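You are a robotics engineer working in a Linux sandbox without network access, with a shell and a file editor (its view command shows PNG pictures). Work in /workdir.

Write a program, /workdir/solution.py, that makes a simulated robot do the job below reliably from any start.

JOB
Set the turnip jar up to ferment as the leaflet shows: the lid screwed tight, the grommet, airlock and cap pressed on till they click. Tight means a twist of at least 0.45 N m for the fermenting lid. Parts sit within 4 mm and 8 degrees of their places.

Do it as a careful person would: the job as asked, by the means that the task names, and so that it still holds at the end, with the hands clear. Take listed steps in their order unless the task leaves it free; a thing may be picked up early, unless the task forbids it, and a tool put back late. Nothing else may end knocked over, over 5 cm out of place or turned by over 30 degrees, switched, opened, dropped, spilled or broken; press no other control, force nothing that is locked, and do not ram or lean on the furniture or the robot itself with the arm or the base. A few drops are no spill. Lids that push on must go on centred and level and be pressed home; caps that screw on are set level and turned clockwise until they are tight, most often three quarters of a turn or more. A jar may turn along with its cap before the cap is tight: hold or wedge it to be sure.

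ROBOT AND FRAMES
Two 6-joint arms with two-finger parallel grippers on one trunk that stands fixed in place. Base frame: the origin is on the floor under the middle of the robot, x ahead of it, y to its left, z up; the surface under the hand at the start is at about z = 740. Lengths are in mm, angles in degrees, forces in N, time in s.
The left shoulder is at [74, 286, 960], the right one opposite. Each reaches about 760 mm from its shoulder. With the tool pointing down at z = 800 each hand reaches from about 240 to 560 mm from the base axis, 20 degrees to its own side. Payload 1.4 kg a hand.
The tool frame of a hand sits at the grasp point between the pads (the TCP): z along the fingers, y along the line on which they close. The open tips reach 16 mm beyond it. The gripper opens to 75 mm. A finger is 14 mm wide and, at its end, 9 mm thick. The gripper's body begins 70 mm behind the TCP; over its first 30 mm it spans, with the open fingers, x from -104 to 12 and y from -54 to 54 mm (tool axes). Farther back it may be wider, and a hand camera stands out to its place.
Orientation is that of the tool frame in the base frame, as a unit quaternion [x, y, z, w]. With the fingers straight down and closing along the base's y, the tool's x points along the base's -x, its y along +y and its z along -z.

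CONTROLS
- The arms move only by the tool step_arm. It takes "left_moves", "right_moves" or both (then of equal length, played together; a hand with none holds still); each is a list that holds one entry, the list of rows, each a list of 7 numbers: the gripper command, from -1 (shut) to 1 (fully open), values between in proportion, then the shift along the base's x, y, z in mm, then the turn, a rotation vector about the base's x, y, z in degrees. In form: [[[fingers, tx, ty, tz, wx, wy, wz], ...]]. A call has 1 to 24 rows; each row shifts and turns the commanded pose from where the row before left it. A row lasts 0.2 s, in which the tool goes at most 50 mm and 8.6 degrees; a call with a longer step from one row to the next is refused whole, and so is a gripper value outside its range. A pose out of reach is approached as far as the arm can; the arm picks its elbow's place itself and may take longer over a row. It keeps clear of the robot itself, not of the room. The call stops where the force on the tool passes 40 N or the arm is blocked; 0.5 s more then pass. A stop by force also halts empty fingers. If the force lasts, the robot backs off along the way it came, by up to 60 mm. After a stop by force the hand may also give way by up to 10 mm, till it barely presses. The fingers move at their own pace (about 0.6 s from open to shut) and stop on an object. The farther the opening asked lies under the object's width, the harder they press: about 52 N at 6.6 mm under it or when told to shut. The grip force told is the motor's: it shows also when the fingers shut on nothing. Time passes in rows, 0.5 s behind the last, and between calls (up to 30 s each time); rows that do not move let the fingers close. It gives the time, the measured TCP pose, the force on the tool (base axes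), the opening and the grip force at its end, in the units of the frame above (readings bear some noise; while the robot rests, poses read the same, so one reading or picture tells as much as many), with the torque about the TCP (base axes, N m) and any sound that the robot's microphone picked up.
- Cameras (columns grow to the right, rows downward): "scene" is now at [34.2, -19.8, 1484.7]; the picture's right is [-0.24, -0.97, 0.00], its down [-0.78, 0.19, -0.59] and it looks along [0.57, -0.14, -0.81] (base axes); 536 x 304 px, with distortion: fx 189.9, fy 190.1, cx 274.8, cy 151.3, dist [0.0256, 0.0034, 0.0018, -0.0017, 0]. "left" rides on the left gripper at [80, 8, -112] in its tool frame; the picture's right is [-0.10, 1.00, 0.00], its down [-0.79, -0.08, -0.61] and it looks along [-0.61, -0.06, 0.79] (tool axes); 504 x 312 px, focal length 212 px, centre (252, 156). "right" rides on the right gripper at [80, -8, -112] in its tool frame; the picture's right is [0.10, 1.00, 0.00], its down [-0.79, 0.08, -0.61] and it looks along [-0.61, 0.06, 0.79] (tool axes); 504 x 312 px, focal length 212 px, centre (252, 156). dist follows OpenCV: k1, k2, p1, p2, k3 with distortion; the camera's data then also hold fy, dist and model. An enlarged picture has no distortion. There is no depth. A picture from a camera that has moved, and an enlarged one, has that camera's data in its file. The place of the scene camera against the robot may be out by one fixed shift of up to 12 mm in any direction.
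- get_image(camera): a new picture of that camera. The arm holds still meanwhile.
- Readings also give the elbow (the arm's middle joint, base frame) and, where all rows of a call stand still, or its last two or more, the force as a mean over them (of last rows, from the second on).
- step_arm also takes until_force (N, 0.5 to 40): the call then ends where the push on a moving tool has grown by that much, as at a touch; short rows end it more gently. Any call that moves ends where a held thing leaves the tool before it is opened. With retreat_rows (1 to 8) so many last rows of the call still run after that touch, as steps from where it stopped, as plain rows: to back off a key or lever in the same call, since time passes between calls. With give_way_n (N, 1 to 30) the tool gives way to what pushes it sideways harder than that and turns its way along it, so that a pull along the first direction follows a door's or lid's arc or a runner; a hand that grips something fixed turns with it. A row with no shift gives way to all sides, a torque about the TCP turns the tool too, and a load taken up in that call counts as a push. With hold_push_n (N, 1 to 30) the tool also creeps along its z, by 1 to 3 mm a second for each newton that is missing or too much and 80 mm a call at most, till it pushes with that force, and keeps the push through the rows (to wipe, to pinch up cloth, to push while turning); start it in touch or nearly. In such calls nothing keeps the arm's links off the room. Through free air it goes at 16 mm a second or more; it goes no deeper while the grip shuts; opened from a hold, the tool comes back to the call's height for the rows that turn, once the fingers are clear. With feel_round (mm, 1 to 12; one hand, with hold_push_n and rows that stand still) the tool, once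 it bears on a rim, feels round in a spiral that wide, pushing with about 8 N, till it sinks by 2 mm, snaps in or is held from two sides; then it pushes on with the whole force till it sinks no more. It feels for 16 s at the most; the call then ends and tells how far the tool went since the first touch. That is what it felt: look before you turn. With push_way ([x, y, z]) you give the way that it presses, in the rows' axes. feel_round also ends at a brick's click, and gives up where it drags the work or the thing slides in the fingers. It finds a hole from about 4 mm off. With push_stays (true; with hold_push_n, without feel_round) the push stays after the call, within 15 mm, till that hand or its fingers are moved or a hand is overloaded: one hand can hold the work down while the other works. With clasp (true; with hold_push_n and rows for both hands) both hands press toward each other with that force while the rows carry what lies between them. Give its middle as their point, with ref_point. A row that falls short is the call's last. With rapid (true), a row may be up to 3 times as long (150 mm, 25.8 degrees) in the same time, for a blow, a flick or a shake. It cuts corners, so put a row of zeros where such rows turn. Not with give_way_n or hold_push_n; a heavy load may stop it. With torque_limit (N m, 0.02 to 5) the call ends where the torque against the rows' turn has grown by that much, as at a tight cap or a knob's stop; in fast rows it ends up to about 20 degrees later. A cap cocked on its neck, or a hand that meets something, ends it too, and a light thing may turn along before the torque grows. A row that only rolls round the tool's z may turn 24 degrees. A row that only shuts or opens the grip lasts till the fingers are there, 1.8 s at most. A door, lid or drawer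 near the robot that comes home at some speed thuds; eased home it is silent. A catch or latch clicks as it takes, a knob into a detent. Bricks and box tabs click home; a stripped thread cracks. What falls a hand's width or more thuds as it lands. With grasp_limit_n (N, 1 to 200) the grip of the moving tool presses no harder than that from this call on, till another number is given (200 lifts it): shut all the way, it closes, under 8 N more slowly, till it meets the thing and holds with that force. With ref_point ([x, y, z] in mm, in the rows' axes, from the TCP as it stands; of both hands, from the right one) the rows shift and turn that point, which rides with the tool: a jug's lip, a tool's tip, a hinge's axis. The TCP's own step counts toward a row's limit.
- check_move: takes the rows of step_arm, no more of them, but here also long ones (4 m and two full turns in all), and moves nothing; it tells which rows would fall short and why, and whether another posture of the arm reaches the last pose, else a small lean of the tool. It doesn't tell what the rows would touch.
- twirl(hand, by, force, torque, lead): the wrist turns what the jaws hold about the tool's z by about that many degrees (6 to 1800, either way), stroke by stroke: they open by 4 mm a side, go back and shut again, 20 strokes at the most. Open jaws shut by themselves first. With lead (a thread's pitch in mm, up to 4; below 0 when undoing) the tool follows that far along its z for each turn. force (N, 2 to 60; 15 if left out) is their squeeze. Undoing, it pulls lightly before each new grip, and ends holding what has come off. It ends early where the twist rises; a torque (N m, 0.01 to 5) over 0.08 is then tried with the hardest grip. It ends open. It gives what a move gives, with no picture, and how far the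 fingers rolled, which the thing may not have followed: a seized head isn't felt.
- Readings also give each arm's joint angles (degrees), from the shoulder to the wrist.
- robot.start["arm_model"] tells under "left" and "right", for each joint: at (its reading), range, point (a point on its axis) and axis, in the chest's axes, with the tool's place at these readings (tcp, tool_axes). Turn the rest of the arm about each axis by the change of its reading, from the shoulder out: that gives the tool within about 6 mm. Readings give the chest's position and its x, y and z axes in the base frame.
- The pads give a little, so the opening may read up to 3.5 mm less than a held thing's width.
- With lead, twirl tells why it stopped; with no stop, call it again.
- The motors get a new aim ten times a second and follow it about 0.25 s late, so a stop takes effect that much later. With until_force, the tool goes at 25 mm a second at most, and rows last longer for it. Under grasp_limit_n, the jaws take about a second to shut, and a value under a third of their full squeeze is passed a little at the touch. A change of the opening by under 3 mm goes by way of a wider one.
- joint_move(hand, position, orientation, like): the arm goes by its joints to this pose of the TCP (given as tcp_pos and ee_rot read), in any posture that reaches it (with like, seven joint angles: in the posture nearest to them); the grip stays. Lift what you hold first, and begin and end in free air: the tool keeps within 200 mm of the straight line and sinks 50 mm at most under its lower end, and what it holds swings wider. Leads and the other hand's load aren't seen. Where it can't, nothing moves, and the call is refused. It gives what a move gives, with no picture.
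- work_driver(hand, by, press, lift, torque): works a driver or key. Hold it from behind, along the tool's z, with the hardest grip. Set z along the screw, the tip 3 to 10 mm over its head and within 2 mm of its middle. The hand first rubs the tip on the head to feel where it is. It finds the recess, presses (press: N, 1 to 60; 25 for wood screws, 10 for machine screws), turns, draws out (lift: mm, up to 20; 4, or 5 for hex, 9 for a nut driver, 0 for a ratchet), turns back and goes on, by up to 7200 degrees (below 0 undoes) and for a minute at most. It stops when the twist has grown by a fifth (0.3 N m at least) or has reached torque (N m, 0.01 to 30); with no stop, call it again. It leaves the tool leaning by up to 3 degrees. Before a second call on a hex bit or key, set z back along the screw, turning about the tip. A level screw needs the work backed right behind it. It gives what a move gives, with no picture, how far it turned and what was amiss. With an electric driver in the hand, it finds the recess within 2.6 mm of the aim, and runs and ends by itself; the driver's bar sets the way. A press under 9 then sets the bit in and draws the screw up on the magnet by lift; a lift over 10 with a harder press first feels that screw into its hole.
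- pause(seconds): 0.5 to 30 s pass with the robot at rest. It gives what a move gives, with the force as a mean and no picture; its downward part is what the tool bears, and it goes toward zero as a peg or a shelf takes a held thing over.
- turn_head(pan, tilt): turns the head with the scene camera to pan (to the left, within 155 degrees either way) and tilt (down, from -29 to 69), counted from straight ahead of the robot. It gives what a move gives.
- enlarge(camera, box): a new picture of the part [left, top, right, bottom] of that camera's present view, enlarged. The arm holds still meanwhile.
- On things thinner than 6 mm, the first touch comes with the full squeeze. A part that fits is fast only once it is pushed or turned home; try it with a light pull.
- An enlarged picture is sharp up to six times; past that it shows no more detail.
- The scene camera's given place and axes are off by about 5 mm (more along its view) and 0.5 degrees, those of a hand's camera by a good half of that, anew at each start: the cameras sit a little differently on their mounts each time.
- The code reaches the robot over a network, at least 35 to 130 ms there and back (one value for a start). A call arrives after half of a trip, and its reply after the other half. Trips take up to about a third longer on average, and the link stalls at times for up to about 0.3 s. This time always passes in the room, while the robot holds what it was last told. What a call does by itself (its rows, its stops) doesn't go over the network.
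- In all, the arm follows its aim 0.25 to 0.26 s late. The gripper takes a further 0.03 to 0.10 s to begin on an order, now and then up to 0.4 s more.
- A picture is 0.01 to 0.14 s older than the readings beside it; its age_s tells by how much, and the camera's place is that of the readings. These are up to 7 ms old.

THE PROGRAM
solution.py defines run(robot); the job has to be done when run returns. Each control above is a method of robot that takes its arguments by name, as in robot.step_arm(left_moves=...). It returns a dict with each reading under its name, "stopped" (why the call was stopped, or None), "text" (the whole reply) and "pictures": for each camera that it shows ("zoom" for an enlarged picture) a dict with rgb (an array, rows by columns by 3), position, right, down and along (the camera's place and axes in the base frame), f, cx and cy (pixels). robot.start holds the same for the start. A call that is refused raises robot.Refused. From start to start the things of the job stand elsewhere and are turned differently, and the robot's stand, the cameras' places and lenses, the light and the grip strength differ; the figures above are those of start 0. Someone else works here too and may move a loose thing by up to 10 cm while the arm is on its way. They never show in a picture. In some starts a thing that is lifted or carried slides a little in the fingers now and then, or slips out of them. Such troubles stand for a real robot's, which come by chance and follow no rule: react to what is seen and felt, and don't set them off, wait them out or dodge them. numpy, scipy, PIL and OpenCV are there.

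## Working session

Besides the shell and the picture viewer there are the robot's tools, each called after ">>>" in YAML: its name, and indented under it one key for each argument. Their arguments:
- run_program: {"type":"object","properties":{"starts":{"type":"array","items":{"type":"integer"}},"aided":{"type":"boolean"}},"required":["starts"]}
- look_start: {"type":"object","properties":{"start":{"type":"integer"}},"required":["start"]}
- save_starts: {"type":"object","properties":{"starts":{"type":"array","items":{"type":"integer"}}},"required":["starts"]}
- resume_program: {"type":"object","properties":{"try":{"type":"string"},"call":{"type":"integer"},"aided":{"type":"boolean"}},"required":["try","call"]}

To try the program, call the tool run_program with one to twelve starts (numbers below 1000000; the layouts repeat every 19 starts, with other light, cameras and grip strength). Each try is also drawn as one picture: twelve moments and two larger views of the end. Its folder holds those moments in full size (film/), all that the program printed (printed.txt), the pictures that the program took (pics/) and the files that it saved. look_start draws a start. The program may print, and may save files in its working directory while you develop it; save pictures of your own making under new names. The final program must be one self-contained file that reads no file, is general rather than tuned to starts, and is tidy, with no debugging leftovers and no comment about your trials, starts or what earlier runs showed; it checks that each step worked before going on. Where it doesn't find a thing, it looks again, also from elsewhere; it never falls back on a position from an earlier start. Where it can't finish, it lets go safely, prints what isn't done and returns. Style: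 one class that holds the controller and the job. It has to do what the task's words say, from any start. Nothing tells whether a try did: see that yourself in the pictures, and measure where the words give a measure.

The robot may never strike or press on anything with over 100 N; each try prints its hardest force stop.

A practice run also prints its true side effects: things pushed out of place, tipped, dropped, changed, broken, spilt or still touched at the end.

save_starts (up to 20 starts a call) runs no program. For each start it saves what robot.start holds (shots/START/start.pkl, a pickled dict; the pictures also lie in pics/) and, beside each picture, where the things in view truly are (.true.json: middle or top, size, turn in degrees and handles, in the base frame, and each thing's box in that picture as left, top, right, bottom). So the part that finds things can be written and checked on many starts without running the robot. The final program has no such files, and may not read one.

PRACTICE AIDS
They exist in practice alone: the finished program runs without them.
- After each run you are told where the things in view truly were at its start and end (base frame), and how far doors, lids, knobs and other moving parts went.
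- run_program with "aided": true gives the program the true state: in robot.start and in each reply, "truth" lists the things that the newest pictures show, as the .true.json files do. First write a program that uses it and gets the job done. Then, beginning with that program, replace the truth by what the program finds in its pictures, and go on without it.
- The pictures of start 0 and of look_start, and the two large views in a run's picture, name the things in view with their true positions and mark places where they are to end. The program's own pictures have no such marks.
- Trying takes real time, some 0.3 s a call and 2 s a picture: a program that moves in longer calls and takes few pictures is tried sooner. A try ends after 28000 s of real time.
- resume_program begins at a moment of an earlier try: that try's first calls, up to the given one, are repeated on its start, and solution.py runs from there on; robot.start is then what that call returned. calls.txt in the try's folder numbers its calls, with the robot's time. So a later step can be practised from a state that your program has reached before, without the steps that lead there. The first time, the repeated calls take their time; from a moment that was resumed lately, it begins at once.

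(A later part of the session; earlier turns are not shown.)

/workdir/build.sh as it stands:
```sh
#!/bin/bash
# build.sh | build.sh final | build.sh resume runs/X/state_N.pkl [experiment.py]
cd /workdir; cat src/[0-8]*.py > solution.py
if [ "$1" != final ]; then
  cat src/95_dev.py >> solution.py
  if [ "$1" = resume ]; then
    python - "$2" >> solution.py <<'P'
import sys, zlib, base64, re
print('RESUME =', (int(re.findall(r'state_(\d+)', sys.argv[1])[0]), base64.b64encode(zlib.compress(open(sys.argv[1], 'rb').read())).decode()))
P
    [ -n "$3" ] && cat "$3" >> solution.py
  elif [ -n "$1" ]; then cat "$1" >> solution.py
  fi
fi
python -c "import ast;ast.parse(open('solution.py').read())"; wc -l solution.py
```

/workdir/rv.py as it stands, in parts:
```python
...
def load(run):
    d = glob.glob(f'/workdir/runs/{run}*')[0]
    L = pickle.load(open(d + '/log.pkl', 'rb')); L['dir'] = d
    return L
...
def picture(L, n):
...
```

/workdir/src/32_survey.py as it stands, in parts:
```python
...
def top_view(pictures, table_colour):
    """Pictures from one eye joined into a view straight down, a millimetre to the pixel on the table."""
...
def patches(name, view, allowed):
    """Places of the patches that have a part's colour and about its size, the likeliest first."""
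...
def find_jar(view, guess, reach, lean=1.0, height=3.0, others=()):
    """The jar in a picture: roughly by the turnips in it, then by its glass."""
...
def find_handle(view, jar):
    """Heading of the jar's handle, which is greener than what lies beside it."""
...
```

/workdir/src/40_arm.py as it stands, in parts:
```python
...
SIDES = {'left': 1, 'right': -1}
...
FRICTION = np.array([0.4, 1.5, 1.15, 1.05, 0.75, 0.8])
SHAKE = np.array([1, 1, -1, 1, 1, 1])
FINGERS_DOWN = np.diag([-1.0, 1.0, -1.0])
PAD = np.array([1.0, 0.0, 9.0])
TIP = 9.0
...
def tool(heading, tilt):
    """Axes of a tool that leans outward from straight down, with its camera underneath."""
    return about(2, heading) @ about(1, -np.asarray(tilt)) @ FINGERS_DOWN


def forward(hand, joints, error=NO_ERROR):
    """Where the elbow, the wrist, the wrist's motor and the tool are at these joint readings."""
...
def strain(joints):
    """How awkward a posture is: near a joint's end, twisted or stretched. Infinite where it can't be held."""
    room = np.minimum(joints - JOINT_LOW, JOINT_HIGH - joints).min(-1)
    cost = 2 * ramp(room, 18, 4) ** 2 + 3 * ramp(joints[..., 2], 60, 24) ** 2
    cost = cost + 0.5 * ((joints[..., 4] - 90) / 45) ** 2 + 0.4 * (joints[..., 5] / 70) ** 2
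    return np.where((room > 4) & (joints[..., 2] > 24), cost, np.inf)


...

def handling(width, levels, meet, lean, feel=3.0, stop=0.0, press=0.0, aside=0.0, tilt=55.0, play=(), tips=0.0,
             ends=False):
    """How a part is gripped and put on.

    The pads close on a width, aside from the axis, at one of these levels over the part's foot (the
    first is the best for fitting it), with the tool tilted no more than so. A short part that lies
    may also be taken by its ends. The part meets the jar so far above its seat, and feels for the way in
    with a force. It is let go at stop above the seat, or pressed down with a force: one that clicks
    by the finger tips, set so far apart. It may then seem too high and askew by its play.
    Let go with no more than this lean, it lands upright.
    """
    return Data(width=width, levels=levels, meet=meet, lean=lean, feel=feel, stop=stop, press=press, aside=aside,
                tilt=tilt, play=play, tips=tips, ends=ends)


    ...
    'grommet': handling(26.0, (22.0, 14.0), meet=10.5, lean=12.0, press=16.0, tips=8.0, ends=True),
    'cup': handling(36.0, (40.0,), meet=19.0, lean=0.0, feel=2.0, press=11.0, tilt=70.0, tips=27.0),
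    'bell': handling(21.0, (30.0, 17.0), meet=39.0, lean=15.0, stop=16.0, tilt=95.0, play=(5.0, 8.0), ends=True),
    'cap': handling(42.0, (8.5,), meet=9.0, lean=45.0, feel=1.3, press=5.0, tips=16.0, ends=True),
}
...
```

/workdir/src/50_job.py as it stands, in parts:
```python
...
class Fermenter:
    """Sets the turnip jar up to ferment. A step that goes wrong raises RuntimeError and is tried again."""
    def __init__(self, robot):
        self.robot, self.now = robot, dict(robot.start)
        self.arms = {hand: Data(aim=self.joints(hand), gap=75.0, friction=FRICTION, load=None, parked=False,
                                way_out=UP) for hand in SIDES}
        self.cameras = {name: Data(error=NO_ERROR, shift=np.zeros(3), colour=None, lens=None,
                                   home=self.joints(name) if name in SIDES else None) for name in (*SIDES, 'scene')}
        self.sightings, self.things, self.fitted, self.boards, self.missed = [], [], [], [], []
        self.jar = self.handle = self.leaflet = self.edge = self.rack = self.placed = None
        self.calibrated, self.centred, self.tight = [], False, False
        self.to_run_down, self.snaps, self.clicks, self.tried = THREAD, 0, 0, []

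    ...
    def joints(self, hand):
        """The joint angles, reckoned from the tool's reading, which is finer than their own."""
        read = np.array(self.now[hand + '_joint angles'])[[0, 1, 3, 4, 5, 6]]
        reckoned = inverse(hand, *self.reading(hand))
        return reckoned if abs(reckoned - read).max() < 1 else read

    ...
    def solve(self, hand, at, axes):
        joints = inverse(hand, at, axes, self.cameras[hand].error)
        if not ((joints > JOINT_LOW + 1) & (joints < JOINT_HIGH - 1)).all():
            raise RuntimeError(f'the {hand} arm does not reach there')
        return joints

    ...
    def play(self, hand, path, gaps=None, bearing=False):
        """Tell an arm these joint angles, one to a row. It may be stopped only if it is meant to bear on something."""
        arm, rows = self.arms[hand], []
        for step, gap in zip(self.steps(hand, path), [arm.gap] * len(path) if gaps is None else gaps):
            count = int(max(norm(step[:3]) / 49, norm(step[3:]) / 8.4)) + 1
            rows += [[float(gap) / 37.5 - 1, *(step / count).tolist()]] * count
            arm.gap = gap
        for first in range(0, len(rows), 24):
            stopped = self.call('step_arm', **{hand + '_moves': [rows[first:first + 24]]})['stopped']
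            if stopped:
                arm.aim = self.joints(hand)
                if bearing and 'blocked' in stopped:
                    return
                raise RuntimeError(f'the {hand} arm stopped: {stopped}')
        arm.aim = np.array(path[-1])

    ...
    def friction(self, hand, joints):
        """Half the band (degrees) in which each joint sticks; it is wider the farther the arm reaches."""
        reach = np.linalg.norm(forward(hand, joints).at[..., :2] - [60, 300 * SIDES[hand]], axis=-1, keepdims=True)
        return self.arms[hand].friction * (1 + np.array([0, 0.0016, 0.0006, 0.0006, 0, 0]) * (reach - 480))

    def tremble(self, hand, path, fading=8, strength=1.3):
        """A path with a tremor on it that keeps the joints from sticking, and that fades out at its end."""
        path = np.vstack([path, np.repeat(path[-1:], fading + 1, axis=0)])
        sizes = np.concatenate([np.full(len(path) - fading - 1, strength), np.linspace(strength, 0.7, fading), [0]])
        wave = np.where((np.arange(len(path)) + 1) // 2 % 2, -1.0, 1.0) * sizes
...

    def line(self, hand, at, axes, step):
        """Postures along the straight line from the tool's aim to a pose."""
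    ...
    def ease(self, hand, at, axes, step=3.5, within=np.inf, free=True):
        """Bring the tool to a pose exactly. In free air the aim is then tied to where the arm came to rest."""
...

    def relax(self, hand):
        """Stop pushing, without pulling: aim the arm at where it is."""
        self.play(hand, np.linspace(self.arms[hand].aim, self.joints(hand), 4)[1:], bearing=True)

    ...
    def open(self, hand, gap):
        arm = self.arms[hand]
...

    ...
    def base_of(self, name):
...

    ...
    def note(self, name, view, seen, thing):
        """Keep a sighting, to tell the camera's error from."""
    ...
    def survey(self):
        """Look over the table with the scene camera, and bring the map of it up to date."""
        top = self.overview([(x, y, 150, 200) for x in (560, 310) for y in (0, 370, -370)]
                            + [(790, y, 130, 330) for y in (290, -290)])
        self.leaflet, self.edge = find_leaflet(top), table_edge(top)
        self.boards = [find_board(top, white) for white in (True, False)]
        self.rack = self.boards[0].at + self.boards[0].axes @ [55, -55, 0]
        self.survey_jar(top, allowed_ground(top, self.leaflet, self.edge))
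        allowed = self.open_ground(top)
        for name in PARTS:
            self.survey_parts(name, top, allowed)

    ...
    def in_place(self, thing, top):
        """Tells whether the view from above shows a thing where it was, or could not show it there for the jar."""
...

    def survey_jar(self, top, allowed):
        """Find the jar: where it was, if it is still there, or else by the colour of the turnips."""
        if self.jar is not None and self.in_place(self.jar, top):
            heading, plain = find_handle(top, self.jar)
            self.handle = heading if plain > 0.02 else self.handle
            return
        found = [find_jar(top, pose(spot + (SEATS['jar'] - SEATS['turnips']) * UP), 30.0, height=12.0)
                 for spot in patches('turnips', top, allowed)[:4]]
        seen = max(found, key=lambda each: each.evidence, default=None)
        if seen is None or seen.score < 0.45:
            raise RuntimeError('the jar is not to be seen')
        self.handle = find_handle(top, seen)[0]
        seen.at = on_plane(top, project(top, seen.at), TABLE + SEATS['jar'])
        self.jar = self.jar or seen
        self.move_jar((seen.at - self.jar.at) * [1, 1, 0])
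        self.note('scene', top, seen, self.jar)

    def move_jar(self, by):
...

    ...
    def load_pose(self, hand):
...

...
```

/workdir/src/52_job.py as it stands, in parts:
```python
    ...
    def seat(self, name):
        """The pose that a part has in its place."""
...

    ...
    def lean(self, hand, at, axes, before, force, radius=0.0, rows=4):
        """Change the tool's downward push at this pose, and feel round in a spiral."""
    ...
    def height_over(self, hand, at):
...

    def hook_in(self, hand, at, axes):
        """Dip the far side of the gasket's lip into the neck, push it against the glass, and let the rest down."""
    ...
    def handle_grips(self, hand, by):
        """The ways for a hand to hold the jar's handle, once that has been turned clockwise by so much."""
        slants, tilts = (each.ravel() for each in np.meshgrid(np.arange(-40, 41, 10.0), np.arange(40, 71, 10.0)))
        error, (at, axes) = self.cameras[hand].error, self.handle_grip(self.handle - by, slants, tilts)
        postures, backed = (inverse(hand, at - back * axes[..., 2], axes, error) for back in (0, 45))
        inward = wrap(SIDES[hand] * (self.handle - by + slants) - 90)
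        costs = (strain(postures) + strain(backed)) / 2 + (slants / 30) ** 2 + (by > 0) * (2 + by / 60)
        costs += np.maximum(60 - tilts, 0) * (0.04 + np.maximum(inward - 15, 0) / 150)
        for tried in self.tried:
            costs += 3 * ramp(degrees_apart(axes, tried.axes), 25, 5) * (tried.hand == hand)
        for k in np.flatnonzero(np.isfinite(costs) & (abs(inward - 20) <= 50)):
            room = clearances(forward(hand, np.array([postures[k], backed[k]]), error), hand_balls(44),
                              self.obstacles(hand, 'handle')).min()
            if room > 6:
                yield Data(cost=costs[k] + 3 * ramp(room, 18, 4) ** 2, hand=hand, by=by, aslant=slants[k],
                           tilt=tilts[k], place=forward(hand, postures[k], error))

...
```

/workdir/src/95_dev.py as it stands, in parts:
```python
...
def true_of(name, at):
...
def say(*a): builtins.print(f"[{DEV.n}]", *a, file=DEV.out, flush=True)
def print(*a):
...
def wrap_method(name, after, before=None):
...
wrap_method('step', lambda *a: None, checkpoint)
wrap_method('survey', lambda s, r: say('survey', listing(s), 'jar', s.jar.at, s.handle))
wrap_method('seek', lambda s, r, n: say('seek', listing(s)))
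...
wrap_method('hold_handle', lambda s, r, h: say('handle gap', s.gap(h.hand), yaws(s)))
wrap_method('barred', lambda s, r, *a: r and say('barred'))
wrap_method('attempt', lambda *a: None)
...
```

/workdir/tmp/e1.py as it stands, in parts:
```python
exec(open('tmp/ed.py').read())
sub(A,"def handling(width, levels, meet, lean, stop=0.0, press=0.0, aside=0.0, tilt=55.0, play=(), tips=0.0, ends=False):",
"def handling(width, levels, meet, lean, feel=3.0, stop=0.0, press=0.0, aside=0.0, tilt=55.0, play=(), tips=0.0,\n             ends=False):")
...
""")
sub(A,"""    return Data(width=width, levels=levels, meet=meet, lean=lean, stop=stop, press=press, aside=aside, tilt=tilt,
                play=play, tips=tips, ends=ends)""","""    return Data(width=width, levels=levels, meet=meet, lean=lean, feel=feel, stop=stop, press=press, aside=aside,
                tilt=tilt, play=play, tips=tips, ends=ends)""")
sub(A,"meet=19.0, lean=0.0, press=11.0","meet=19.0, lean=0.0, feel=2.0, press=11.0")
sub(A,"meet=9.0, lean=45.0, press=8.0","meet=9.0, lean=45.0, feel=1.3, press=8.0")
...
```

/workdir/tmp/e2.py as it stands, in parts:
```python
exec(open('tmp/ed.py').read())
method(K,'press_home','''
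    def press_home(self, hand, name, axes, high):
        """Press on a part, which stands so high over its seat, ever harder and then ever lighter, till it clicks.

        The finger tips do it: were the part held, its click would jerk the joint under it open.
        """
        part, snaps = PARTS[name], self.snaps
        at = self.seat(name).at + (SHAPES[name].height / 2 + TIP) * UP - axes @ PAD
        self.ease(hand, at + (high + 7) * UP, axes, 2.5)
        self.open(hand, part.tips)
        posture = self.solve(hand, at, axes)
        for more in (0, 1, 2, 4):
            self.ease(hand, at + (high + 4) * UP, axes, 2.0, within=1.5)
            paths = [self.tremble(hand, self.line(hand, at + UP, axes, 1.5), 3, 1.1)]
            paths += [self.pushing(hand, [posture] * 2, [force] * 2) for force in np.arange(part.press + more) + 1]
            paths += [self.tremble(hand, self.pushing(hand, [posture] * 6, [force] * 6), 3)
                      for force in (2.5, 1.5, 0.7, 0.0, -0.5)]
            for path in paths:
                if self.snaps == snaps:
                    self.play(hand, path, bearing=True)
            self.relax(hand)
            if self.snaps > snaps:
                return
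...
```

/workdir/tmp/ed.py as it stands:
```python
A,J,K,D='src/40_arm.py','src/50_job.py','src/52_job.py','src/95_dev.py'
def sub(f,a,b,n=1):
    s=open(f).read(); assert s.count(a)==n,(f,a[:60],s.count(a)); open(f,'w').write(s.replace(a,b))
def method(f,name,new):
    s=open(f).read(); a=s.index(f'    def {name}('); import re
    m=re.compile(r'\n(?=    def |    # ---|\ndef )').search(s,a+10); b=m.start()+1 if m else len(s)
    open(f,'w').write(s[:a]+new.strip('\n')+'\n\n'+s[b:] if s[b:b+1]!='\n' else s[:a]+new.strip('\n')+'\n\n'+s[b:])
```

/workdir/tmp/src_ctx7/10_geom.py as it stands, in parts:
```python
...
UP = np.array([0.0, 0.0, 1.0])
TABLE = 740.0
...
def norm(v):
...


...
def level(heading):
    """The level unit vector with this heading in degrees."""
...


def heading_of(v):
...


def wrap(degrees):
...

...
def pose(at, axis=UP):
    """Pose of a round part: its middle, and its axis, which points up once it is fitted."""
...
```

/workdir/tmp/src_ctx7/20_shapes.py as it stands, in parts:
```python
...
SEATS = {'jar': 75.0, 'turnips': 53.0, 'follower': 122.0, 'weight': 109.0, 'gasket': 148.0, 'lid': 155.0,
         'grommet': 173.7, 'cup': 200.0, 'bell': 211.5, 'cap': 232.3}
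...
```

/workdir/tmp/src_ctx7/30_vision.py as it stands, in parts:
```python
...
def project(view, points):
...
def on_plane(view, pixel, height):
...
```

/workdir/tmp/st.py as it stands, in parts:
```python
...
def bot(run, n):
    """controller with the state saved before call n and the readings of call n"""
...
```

```bash
cd /workdir && ls runs/043_start32/pics | sed 's/_.*//' | uniq | tail -5; head -c 600 runs/043_start32/calls.txt; echo; sed -n 1,20p runs/043_start32/calls.txt | cut -c1-120; cat rv.py | head -30; cat runs/043_start32/pics/006_zoom.json | head -c 500
```

```text
765
767
770
771
786
1 1.2 s turn_head
2 4.5 s step_arm
3 8.3 s step_arm
4 8.4 s get_image
5 8.5 s enlarge
6 8.8 s enlarge
7 8.9 s enlarge
8 9.0 s enlarge
9 9.1 s enlarge
10 9.2 s enlarge
11 9.3 s enlarge
12 9.5 s enlarge
13 25.5 s step_arm
14 25.6 s get_image
15 27.3 s step_arm
16 27.4 s enlarge
17 29.0 s step_arm
18 29.1 s enlarge
19 29.3 s get_image
20 31.3 s step_arm
21 33.4 s step_arm
22 33.5 s enlarge
23 33.9 s enlarge
24 34.4 s enlarge
25 37.6 s step_arm
26 39.7 s step_arm
27 41.7 s step_arm
28 41.8 s enlarge
29 45.3 s step_arm
30 48.1 s step_arm
31 48.2 s get_image
32 49.9 s step_arm
33 50.0 s enlarge
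34 5
1 1.2 s turn_head
2 4.5 s step_arm
3 8.3 s step_arm
4 8.4 s get_image
5 8.5 s enlarge
6 8.8 s enlarge
7 8.9 s enlarge
8 9.0 s enlarge
9 9.1 s enlarge
10 9.2 s enlarge
11 9.3 s enlarge
12 9.5 s enlarge
13 25.5 s step_arm
14 25.6 s get_image
15 27.3 s step_arm
16 27.4 s enlarge
17 29.0 s step_arm
18 29.1 s enlarge
19 29.3 s get_image
20 31.3 s step_arm
"""Offline access to the views of a run: L=load('011'); v=view(L,n); show(L,[n,..],'tmp/a.png')"""
import glob, pickle, zlib, json, sys
import numpy as np, cv2
for f in sorted(glob.glob('/workdir/src/[1-4]*.py')): exec(open(f).read())
np.set_printoptions(precision=1, suppress=True, linewidth=200)
def load(run):
    d = glob.glob(f'/workdir/runs/{run}*')[0]
    L = pickle.load(open(d + '/log.pkl', 'rb')); L['dir'] = d
    return L
def j_age(L, f): return dict(L['files'])[f].get('age_s', 0)
def picture(L, n):
    c, k, r = L['log'][n - 1 - L['first']]
    name = 'zoom' if c == 'enlarge' else k['camera']
    p = dict(r['pictures'][name])
    if 'files' not in L: L['files'] = [(f[:-5], json.load(open(f))) for f in sorted(glob.glob(L['dir'] + '/pics/*.json'))]
    same = [f for f, j in L['files'] if f.endswith(name) and abs(j['cx'] - p['cx']) < 0.11 and abs(j['cy'] - p['cy']) < 0.11 and abs(j['f'] - p['f']) < 0.11 and norm(np.array(j['position']) - p['position']) < 0.2]
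    f = min(same, key=lambda f: abs(j_age(L, f) - p.get('age_s', 0)) * 1000 + abs(int(f.split('/')[-1][:3]) - n) * 0.01)
    p['rgb'] = cv2.imread(f + '.png')[..., ::-1].copy()
    return p
def entry(L, n): return [v for v in L['views'] if v['n'] == n][0]
def view(L, n):
    e = entry(L, n); p = picture(L, n)
    v = make_view(p, e['colour']); v.eye, v.axes, v.raw = e['eye'], e['axes'], p['rgb']
    v.hidden = np.frombuffer(zlib.decompress(e['hidden']), np.uint8).reshape(v.hidden.shape).astype(np.float32)
    v.fits = e['fits']
    return v
def draw(v, items, others=(), gain=1.3):
    im = np.clip(v.raw[..., ::-1] * gain, 0, 255).astype(np.uint8).copy()
    for (names, at), col in zip(items, [(0, 255, 0), (0, 255, 255), (255, 0, 255), (255, 255, 0)] * 3):
        names = [names] if isinstance(names, str) else names
{"position": [28.4, -0.1, 1476.1], "right": [-0.0004, -1.0, 0.0], "down": [-0.8659, 0.0004, -0.5002], "along": [0.5002, -0.0002, -0.8659], "f": 1111.4, "cx": 270.1, "cy": 255.9, "age_s": 0.04}
```

```bash
cd /workdir && cat > tmp/hs.py <<'E'
exec(open('tmp/st.py').read())
import re,json
from rv import load, picture
for run in sys.argv[1:]:
    run=run.split('/')[-1]
    try: P=load(run)
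    except Exception: continue
    L=P['log']; out=[]; last=None
    for m in re.finditer(r'\[(\d+)\] survey .*jar \[([^\]]*)\] (\S+)',open(f'runs/{run}/dev.txt').read()):
        n=int(m[1])
        if n<45: continue
        try: B=bot(run,max(n+1,60))
        except Exception as e: print(e); continue
        if not B.jar: continue
        base=B.base_of('scene'); pics=[]
        t=[x for x in L[n-1][2].get('truth') or [] if 'jar' in x['name']]
        if not t:
            t=[x for k in range(n-8,n) for x in L[k][2].get('truth') or [] if 'jar' in x['name']]
        if not t: continue
        true=wrap(t[0]['yaw']+180)
        if last==(round(true/10),len(B.fitted)>4): continue
        last=(round(true/10),len(B.fitted)>4)
        for k in range(n-7,n+1):
            p=picture(P,k)
            p['position']=base.at+np.array(p['position'])-B.cameras['scene'].home
            pics.append(dict(p,**{key:base.axes@np.array(p[key]) for key in ('right','down','along')}))
        top=top_view(pics,B.cameras['scene'].colour)
        jar=pose(np.array([float(x) for x in m[2].split()]))
        h,s=find_handle(top,jar)
        out.append('%s%.0f:e%.0f s%.3f'%('L' if len(B.fitted)>4 else '',wrap(true-heading_of(jar.at-top.eye)),wrap(h-true),s))
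    print(run,' | '.join(out),flush=True)
E
PYTHONPATH=. timeout 550 python tmp/hs.py runs/043_* runs/042_* runs/036_* runs/035_* 2>&1 | tail -30
```

```text
Traceback (most recent call last):
  File "/workdir/tmp/hs.py", line 1, in <module>
    exec(open('tmp/st.py').read())
    ~~~~^^^^^^^^^^^^^^^^^^^^^^^^^^
  File "<string>", line 2, in <module>
  File "<string>", line 4, in <module>
ModuleNotFoundError: No module named 'cv2'
```

```bash
cd /workdir && echo $PYTHONPATH; PYTHONPATH=$PYTHONPATH:. timeout 550 python tmp/hs.py runs/043_* runs/042_* runs/036_* runs/035_* 2>&1 | tail -30
```

```text
043_start26 157:e0 s0.069 | L137:e0 s0.068
043_start29 13:e0 s0.078 | L11:e-88 s0.006 | L-97:e2 s0.079
043_start30 -22:e2 s0.033 | L-22:e-164 s0.007 | L-126:e2 s0.085
043_start31 68:e0 s0.081 | L54:e1 s0.060
043_start32 89:e-2 s0.076 | L28:e96 s0.008 | L23:e103 s0.006 | L-84:e-1 s0.078 | L-90:e-5 s0.077
043_start34 101:e-2 s0.080 | L100:e-3 s0.080
043_start35 -153:e0 s0.069 | L163:e-2 s0.080
043_start37 5:e1 s0.096 | L3:e-73 s0.008 | L-106:e2 s0.084
042_start20 -97:e1 s0.072 | L-99:e3 s0.073
042_start21 98:e-3 s0.077 | L94:e1 s0.078
042_start22 -11:e0 s0.054 | L-30:e-37 s0.005 | L-139:e3 s0.080
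042_start24 -90:e2 s0.088 | L-95:e4 s0.083 | L-105:e0 s0.084
036_start38 -104:e0 s0.070 | L-133:e3 s0.076
036_start46 178:e0 s0.116 | L144:e-3 s0.076
036_start47 89:e0 s0.082 | 94:e-1 s0.078 | L93:e-1 s0.077 | L92:e0 s0.079
036_start55 71:e-1 s0.087 | L68:e-1 s0.082
035_start0 -104:e0 s0.072 | L-126:e0 s0.081
035_start4 37:e-2 s0.068 | L21:e-99 s0.011 | L-53:e-1 s0.063 | L-128:e-12 s0.018 | L-120:e-1 s0.075 | L149:e-1 s0.078 | L145:e-1 s0.083
035_start8 179:e0 s0.117
035_start9 89:e-1 s0.083 | L88:e1 s0.071
```

```bash
cd /workdir && cat > tmp/e3.py <<'E'
exec(open('tmp/ed.py').read())
sub(A,"SHAKE = np.array([1, 1, -1, 1, 1, 1])\n","SHAKE = np.array([1, 1, -1, 1, 1, 1])\nSHOULDER = np.array([0, 1, 0, 0, 0, 0])\n")
sub(A,"""def handling(width, levels, meet, lean, feel=3.0, stop=0.0, press=0.0, aside=0.0, tilt=55.0, play=(), tips=0.0,
             ends=False):""","""def handling(width, levels, meet, lean, stop=0.0, press=0.0, aside=0.0, tilt=55.0, play=(), tips=0.0, ends=False):""")
sub(A,"""    may also be taken by its ends. The part meets the jar so far above its seat, and feels for the way in
    with a force. It is let go at stop above the seat, or pressed down with a force: one that clicks
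    by the finger tips, set so far apart. It may then seem too high and askew by its play.
    Let go with no more than this lean, it lands upright.
""","""    may also be taken by its ends. The part meets the jar so far above its seat. It is let go at stop
    above the seat, or pressed down with a force: one that clicks by the finger tips, set so far apart.
    It may then seem too high and askew by its play. Let go with no more than this lean, it lands upright.
""")
sub(A,"""lean=lean, feel=feel, stop=stop, press=press, aside=aside,
                tilt=tilt, play=play, tips=tips, ends=ends)""","""lean=lean, stop=stop, press=press, aside=aside, tilt=tilt,
                play=play, tips=tips, ends=ends)""")
sub(A,"lean=0.0, feel=2.0, press","lean=0.0, press")
sub(A,"feel=1.3, press=5.0","press=3.0")
sub(J,"""                arm.aim = self.joints(hand)
                if bearing and 'blocked' in stopped:
""","""                arm.aim = self.joints(hand)
                arm.load = None if 'left the tool' in stopped else arm.load
                if bearing and 'blocked' in stopped:
""")
sub(J,"""    def relax(self, hand):
""","""    def slide(self, hand, down):
        \"\"\"Lower or lift the tool by the shoulder alone. With no tremor, the other joints stick and keep it in line.\"\"\"
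        here, reach = self.joints(hand), norm(self.tool(hand).at[:2] - [60, 300 * SIDES[hand]])
        way = np.sign(down) * self.friction(hand, here)[1] + np.linspace(0, np.degrees(down / reach), 9)
        self.play(hand, here + np.outer(way, SHOULDER))

    def relax(self, hand):
""")
method(J,'survey_jar','''
    def survey_jar(self, top, allowed):
        """Find the jar, where it was or else by the colour of the turnips. A handle that is not seen is behind it."""
        if self.jar is None or not self.in_place(self.jar, top):
            found = [find_jar(top, pose(spot + (SEATS['jar'] - SEATS['turnips']) * UP), 30.0, height=12.0)
                     for spot in patches('turnips', top, allowed)[:4]]
            seen = max(found, key=lambda each: each.evidence, default=None)
            if seen is None or seen.score < 0.45:
                raise RuntimeError('the jar is not to be seen')
            seen.at = on_plane(top, project(top, seen.at), TABLE + SEATS['jar'])
            self.jar = self.jar or seen
            self.move_jar((seen.at - self.jar.at) * [1, 1, 0])
            self.note('scene', top, seen, self.jar)
        (heading, plain), behind = find_handle(top, self.jar), heading_of(self.jar.at - top.eye)
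        self.handle_seen = plain > 0.015
        self.handle = heading if self.handle_seen else behind + np.clip(wrap((self.handle or 0) - behind), -25, 25)
''')
sub(J,"self.calibrated, self.centred, self.tight = [], False, False","self.calibrated, self.centred, self.handle_seen, self.tight = [], False, False, False")
sub(K,"""        costs = (strain(postures) + strain(backed)) / 2 + (slants / 30) ** 2 + (by > 0) * (2 + by / 60)
""","""        costs = (strain(postures) + strain(backed)) / 2 + (slants / 30) ** 2 + (by > 0) * (2 + by / 60)
        costs += 8 * (by < 60 and not self.handle_seen)
""")
method(K,'enter','''
    def poke_in(self, hand, at, axes, meet):
        """Let the cap down on the cup, here and there, till it sinks. A tremor would jerk the cup's joints open."""
        error, snaps = self.cameras[hand].error, self.snaps
        for aside in [0 * UP] * 2 + [1.7 * level(heading) for heading in (180, 60, 300, 120, 0, 240)]:
            over = forward(hand, self.solve(hand, at + aside + (meet + 2) * UP, axes) - 0.7 * SHOULDER, error)
            self.ease(hand, over.at, over.axes, 2.0, within=0.9)
            for goal in (2.5, 1.5):
                self.slide(hand, self.height_over(hand, at) - goal)
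                if self.snaps > snaps or self.height_over(hand, at) < meet - 4.5:
                    return True
            self.slide(hand, -9.0)
            self.arms[hand].aim = self.joints(hand)
        return False

    def enter(self, hand, at, axes, meet):
        """Feel the part into the mouth of its seat. Tells whether it has sunk in."""
        name = self.arms[hand].load.name
        if name == 'cap':
            return self.poke_in(hand, at, axes, meet)
        self.ease(hand, at + (meet + 4) * UP, axes, 2.0, within=1.5)
        if name == 'gasket':
            self.hook_in(hand, at, axes)
            if self.height_over(hand, at) > meet - 4:
                self.hook_in(hand, at, axes)
        else:
            self.play(hand, self.tremble(hand, self.line(hand, at + max(meet - 9, 0) * UP, axes, 1.5), 3))
        for force, radius in ((3.0, 2.5), (4.0, 4.5)):
            height = self.height_over(hand, at)
            if height < meet - 4.5:
                break
            self.lean(hand, at + (height - 1) * UP, axes, force / 2, force, radius, 18)
        return self.height_over(hand, at) < meet - 4.5
''')
sub(K,"for force in (2.5, 1.5, 0.7, 0.0, -0.5)]","for force in (1.0, 0.0, 0.0, -0.5)]")
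sub(D,"wrap_method('barred',","""def a_slide(s, r, h, down):
    l = s.arms[h].load; t, c = true_of('cap', s.tool(h).at), true_of('cup', s.tool(h).at)
    say('  slide %.1f' % down, s.load_pose(h).at - s.seat('cap').at, s.now[h + '_force'], 'true', t.at - c.at if t and c else '')
wrap_method('slide', a_slide)
wrap_method('barred',""")
sub(D,"'jar', s.jar.at, s.handle))","'jar', s.jar.at, round(s.handle), s.handle_seen))")
E
python tmp/e3.py && grep -n "left the tool" runs/04*/dev.txt runs/03*/dev.txt | head -3
cat > tmp/xp.py <<'E'
_poke = Fermenter.poke_in
def poke_in(self, hand, at, axes, meet):
    error = self.cameras[hand].error
    if not getattr(self, 'poked', 0):
      self.poked = 1
      for aside in [r * level(h) for r, h in ((4.0, 0), (4.0, 90), (4.0, 180), (4.0, 270))]:
        say('X poke', aside)
        over = forward(hand, self.solve(hand, at + aside + (meet + 2) * UP, axes) - 0.7 * SHOULDER, error)
        self.ease(hand, over.at, over.axes, 2.0, within=0.9)
        for goal in (2.5, 1.5):
            self.slide(hand, self.height_over(hand, at) - goal)
            if self.height_over(hand, at) < meet - 4.5: return True
        self.slide(hand, -9.0)
        self.arms[hand].aim = self.joints(hand)
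    say('X real')
    return _poke(self, hand, at, axes, meet)
Fermenter.poke_in = poke_in
E
./build.sh tmp/xp.py
```

```text
runs/043_start32/dev.txt:62:[171] STOPPED stopped in row 4 (left hand): the held thing left the tool; the commanded pose is now the measured one
runs/043_start32/dev.txt:63:[171] >> Trouble: the left arm stopped: stopped in row 4 (left hand): the held thing left the tool; the commanded pose is now the measured one
2422 solution.py
```

```bash
cd /workdir && python - <<'E'
exec(open('tmp/ed.py').read())
sub(K,"""            self.slide(hand, -9.0)
            self.arms[hand].aim = self.joints(hand)
""","""            self.slide(hand, -9.0)
""")
sub('tmp/xp.py',"        self.arms[hand].aim = self.joints(hand)\n","")
E
./build.sh tmp/xp.py
```

```text
2420 solution.py
```

>>> run_program:
  starts: [56,65,51,42]
  aided: true

```text
start 56: the program ran to its end; ended at 1391 s after 648 calls; force stops 0; side effects: none; picture: runs/045_start56/film.png
truly, at the start (base frame, mm): turnip jar middle [431.0, -28.0, 815.0], turned -180.0 degrees; pickle follower middle [300.0, 153.0, 772.0], turned -79.0 degrees; stoneware weight middle [296.0, 310.0, 755.0], turned 30.0 degrees; stoneware weight middle [497.0, 291.0, 755.0], turned 82.0 degrees; jar gasket middle [468.0, 145.0, 761.0], turned -89.0 degrees; airlock bell middle [562.0, -13.0, 757.0], turned -115.0 degrees; fermenting lid middle [406.0, -415.0, 762.0], turned -103.0 degrees; lid grommet middle [566.0, -349.0, 752.0], turned 126.0 degrees; airlock cup middle [269.0, 20.0, 774.0], turned 116.0 degrees; airlock cap middle [263.0, -253.0, 747.0], turned -38.0 degrees; grey fermenting board middle [426.0, -255.0, 754.0], turned -90.0 degrees; white fermenting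 board middle [412.0, 199.0, 748.0], turned -89.0 degrees
truly, at the end (base frame, mm): turnip jar middle [398.0, -45.0, 815.0], turned 66.0 degrees; pickle follower middle [406.0, -24.0, 862.0], turned 147.0 degrees; stoneware weight middle [405.0, -24.0, 849.0], turned -73.0 degrees; jar gasket middle [407.0, -26.0, 888.0], turned 142.0 degrees; airlock bell middle [405.0, -27.0, 951.0], turned -108.0 degrees; fermenting lid middle [406.0, -26.0, 895.0], turned 22.0 degrees; lid grommet middle [406.0, -26.0, 913.0], turned -173.0 degrees; airlock cup middle [406.0, -26.0, 940.0], turned 72.0 degrees; airlock cap middle [406.0, -26.0, 973.0], turned -69.0 degrees; grey fermenting board middle [433.0, -253.0, 754.0], turned -91.0 degrees; white fermenting board middle [412.0, 198.0, 748.0], turned -89.0 degrees
127:left arm stopped: stopped in row 9 (left hand): held thing l | 593:cap has not gone home | 648:Not done: a joint of airlock, which has sprung open

start 65: the program ran to its end; ended at 1574 s after 779 calls; force stops 1, the hardest at 40 N; side effects: none; picture: runs/045_start65/film.png
truly, at the start (base frame, mm): turnip jar middle [597.0, 12.0, 815.0], turned 0.0 degrees; pickle follower middle [361.0, 26.0, 764.0], turned -19.0 degrees; stoneware weight middle [483.0, 246.0, 755.0], turned -136.0 degrees; stoneware weight middle [365.0, 209.0, 747.0], turned 95.0 degrees; jar gasket middle [581.0, 160.0, 761.0], turned -90.0 degrees; airlock bell middle [527.0, -121.0, 757.0], turned -34.0 degrees; fermenting lid middle [569.0, -232.0, 766.0], turned 156.0 degrees; lid grommet middle [398.0, -67.0, 750.0], turned -17.0 degrees; airlock cup middle [379.0, -207.0, 774.0], turned 42.0 degrees; airlock cap middle [534.0, -371.0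, 755.0], turned 44.0 degrees; grey fermenting board middle [526.0, -255.0, 754.0], turned -90.0 degrees; white fermenting board middle [526.0, 215.0, 748.0], turned -90.0 degrees
truly, at the end (base frame, mm): turnip jar middle [598.0, -22.0, 815.0], turned -68.0 degrees; pickle follower middle [608.0, -40.0, 862.0], turned -76.0 degrees; stoneware weight middle [608.0, -40.0, 849.0], turned 137.0 degrees; stoneware weight middle [608.0, -39.0, 863.0], turned -20.0 degrees; jar gasket middle [606.0, -42.0, 888.0], turned -168.0 degrees; airlock bell middle [605.0, -40.0, 952.0], turned -16.0 degrees; fermenting lid middle [606.0, -42.0, 895.0], turned -96.0 degrees; lid grommet middle [606.0, -42.0, 915.0], turned -27.0 degrees; airlock cup middle [606.0, -42.0, 941.0], turned 51.0 degrees; airlock cap middle [606.0, -42.0, 975.0], turned 85.0 degrees; grey fermenting board middle [526.0, -255.0, 754.0], turned -90.0 degrees
135:left arm stopped: stopped in row 6 (left hand): force on too | 399:lid is not where it was seen | 779:Not done: a joint of airlock, which has sprung open

start 51: the program ran to its end; ended at 1233 s after 556 calls; force stops 0; side effects: none; picture: runs/045_start51/film.png
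truly, at the start (base frame, mm): turnip jar middle [486.0, 30.0, 815.0], turned -90.0 degrees; pickle follower middle [359.0, 215.0, 772.0], turned -171.0 degrees; stoneware weight middle [351.0, 417.0, 747.0], turned -72.0 degrees; stoneware weight middle [506.0, 366.0, 755.0], turned 39.0 degrees; jar gasket middle [520.0, 238.0, 761.0], turned -81.0 degrees; airlock bell middle [376.0, -191.0, 765.0], turned -5.0 degrees; fermenting lid middle [360.0, 64.0, 758.0], turned -83.0 degrees; lid grommet middle [313.0, -129.0, 750.0], turned -15.0 degrees; airlock cup middle [562.0, -337.0, 774.0], turned 134.0 degrees; airlock cap middle [580.0, -8.0, 747.0], turned -76.0 degrees; white fermenting board middle [458.0, 284.0, 748.0], turned -81.0 degrees; grey fermenting board middle [476.0, -205.0, 754.0], turned -90.0 degrees
truly, at the end (base frame, mm): turnip jar middle [488.0, 31.0, 815.0], turned -106.0 degrees; pickle follower middle [483.0, 11.0, 862.0], turned 152.0 degrees; stoneware weight middle [483.0, 11.0, 849.0], turned -17.0 degrees; jar gasket middle [483.0, 11.0, 888.0], turned -128.0 degrees; airlock bell middle [483.0, 12.0, 951.0], turned 15.0 degrees; fermenting lid middle [483.0, 11.0, 895.0], turned 84.0 degrees; lid grommet middle [483.0, 11.0, 914.0], turned 8.0 degrees; airlock cup middle [483.0, 11.0, 940.0], turned 173.0 degrees; airlock cap middle [483.0, 11.0, 973.0], turned 157.0 degrees; white fermenting board middle [458.0, 284.0, 748.0], turned -81.0 degrees; grey fermenting board middle [476.0, -205.0, 754.0], turned -90.0 degrees
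556:The jar is set up.

start 42: the program ran to its end; ended at 1329 s after 620 calls; force stops 0; side effects: none; picture: runs/045_start42/film.png
truly, at the start (base frame, mm): turnip jar middle [580.0, -63.0, 815.0], turned -151.0 degrees; pickle follower middle [424.0, 5.0, 768.0], turned 157.0 degrees; stoneware weight middle [471.0, 290.0, 753.0], turned 128.0 degrees; stoneware weight middle [482.0, 105.0, 755.0], turned 101.0 degrees; jar gasket middle [590.0, 109.0, 761.0], turned -89.0 degrees; airlock bell middle [369.0, -266.0, 751.0], turned 87.0 degrees; fermenting lid middle [571.0, -266.0, 766.0], turned 3.0 degrees; lid grommet middle [378.0, -320.0, 750.0], turned -98.0 degrees; airlock cup middle [444.0, -209.0, 782.0], turned -38.0 degrees; airlock cap middle [540.0, -465.0, 747.0], turned -172.0 degrees; grey fermenting board middle [525.0, -288.0, 754.0], turned -90.0 degrees; white fermenting board middle [534.0, 163.0, 748.0], turned -89.0 degrees
truly, at the end (base frame, mm): turnip jar middle [562.0, -74.0, 815.0], turned 60.0 degrees; pickle follower middle [569.0, -56.0, 862.0], turned -12.0 degrees; stoneware weight middle [569.0, -57.0, 863.0], turned -122.0 degrees; stoneware weight middle [569.0, -57.0, 849.0], turned -57.0 degrees; jar gasket middle [573.0, -55.0, 888.0], turned 111.0 degrees; airlock bell middle [571.0, -56.0, 951.0], turned 132.0 degrees; fermenting lid middle [573.0, -55.0, 895.0], turned 47.0 degrees; lid grommet middle [573.0, -55.0, 914.0], turned -70.0 degrees; airlock cup middle [573.0, -55.0, 940.0], turned -29.0 degrees; airlock cap middle [572.0, -56.0, 973.0], turned -123.0 degrees; grey fermenting board middle [525.0, -288.0, 754.0], turned -90.0 degrees
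64:follower is not where it was seen | 620:The jar is set up.
```

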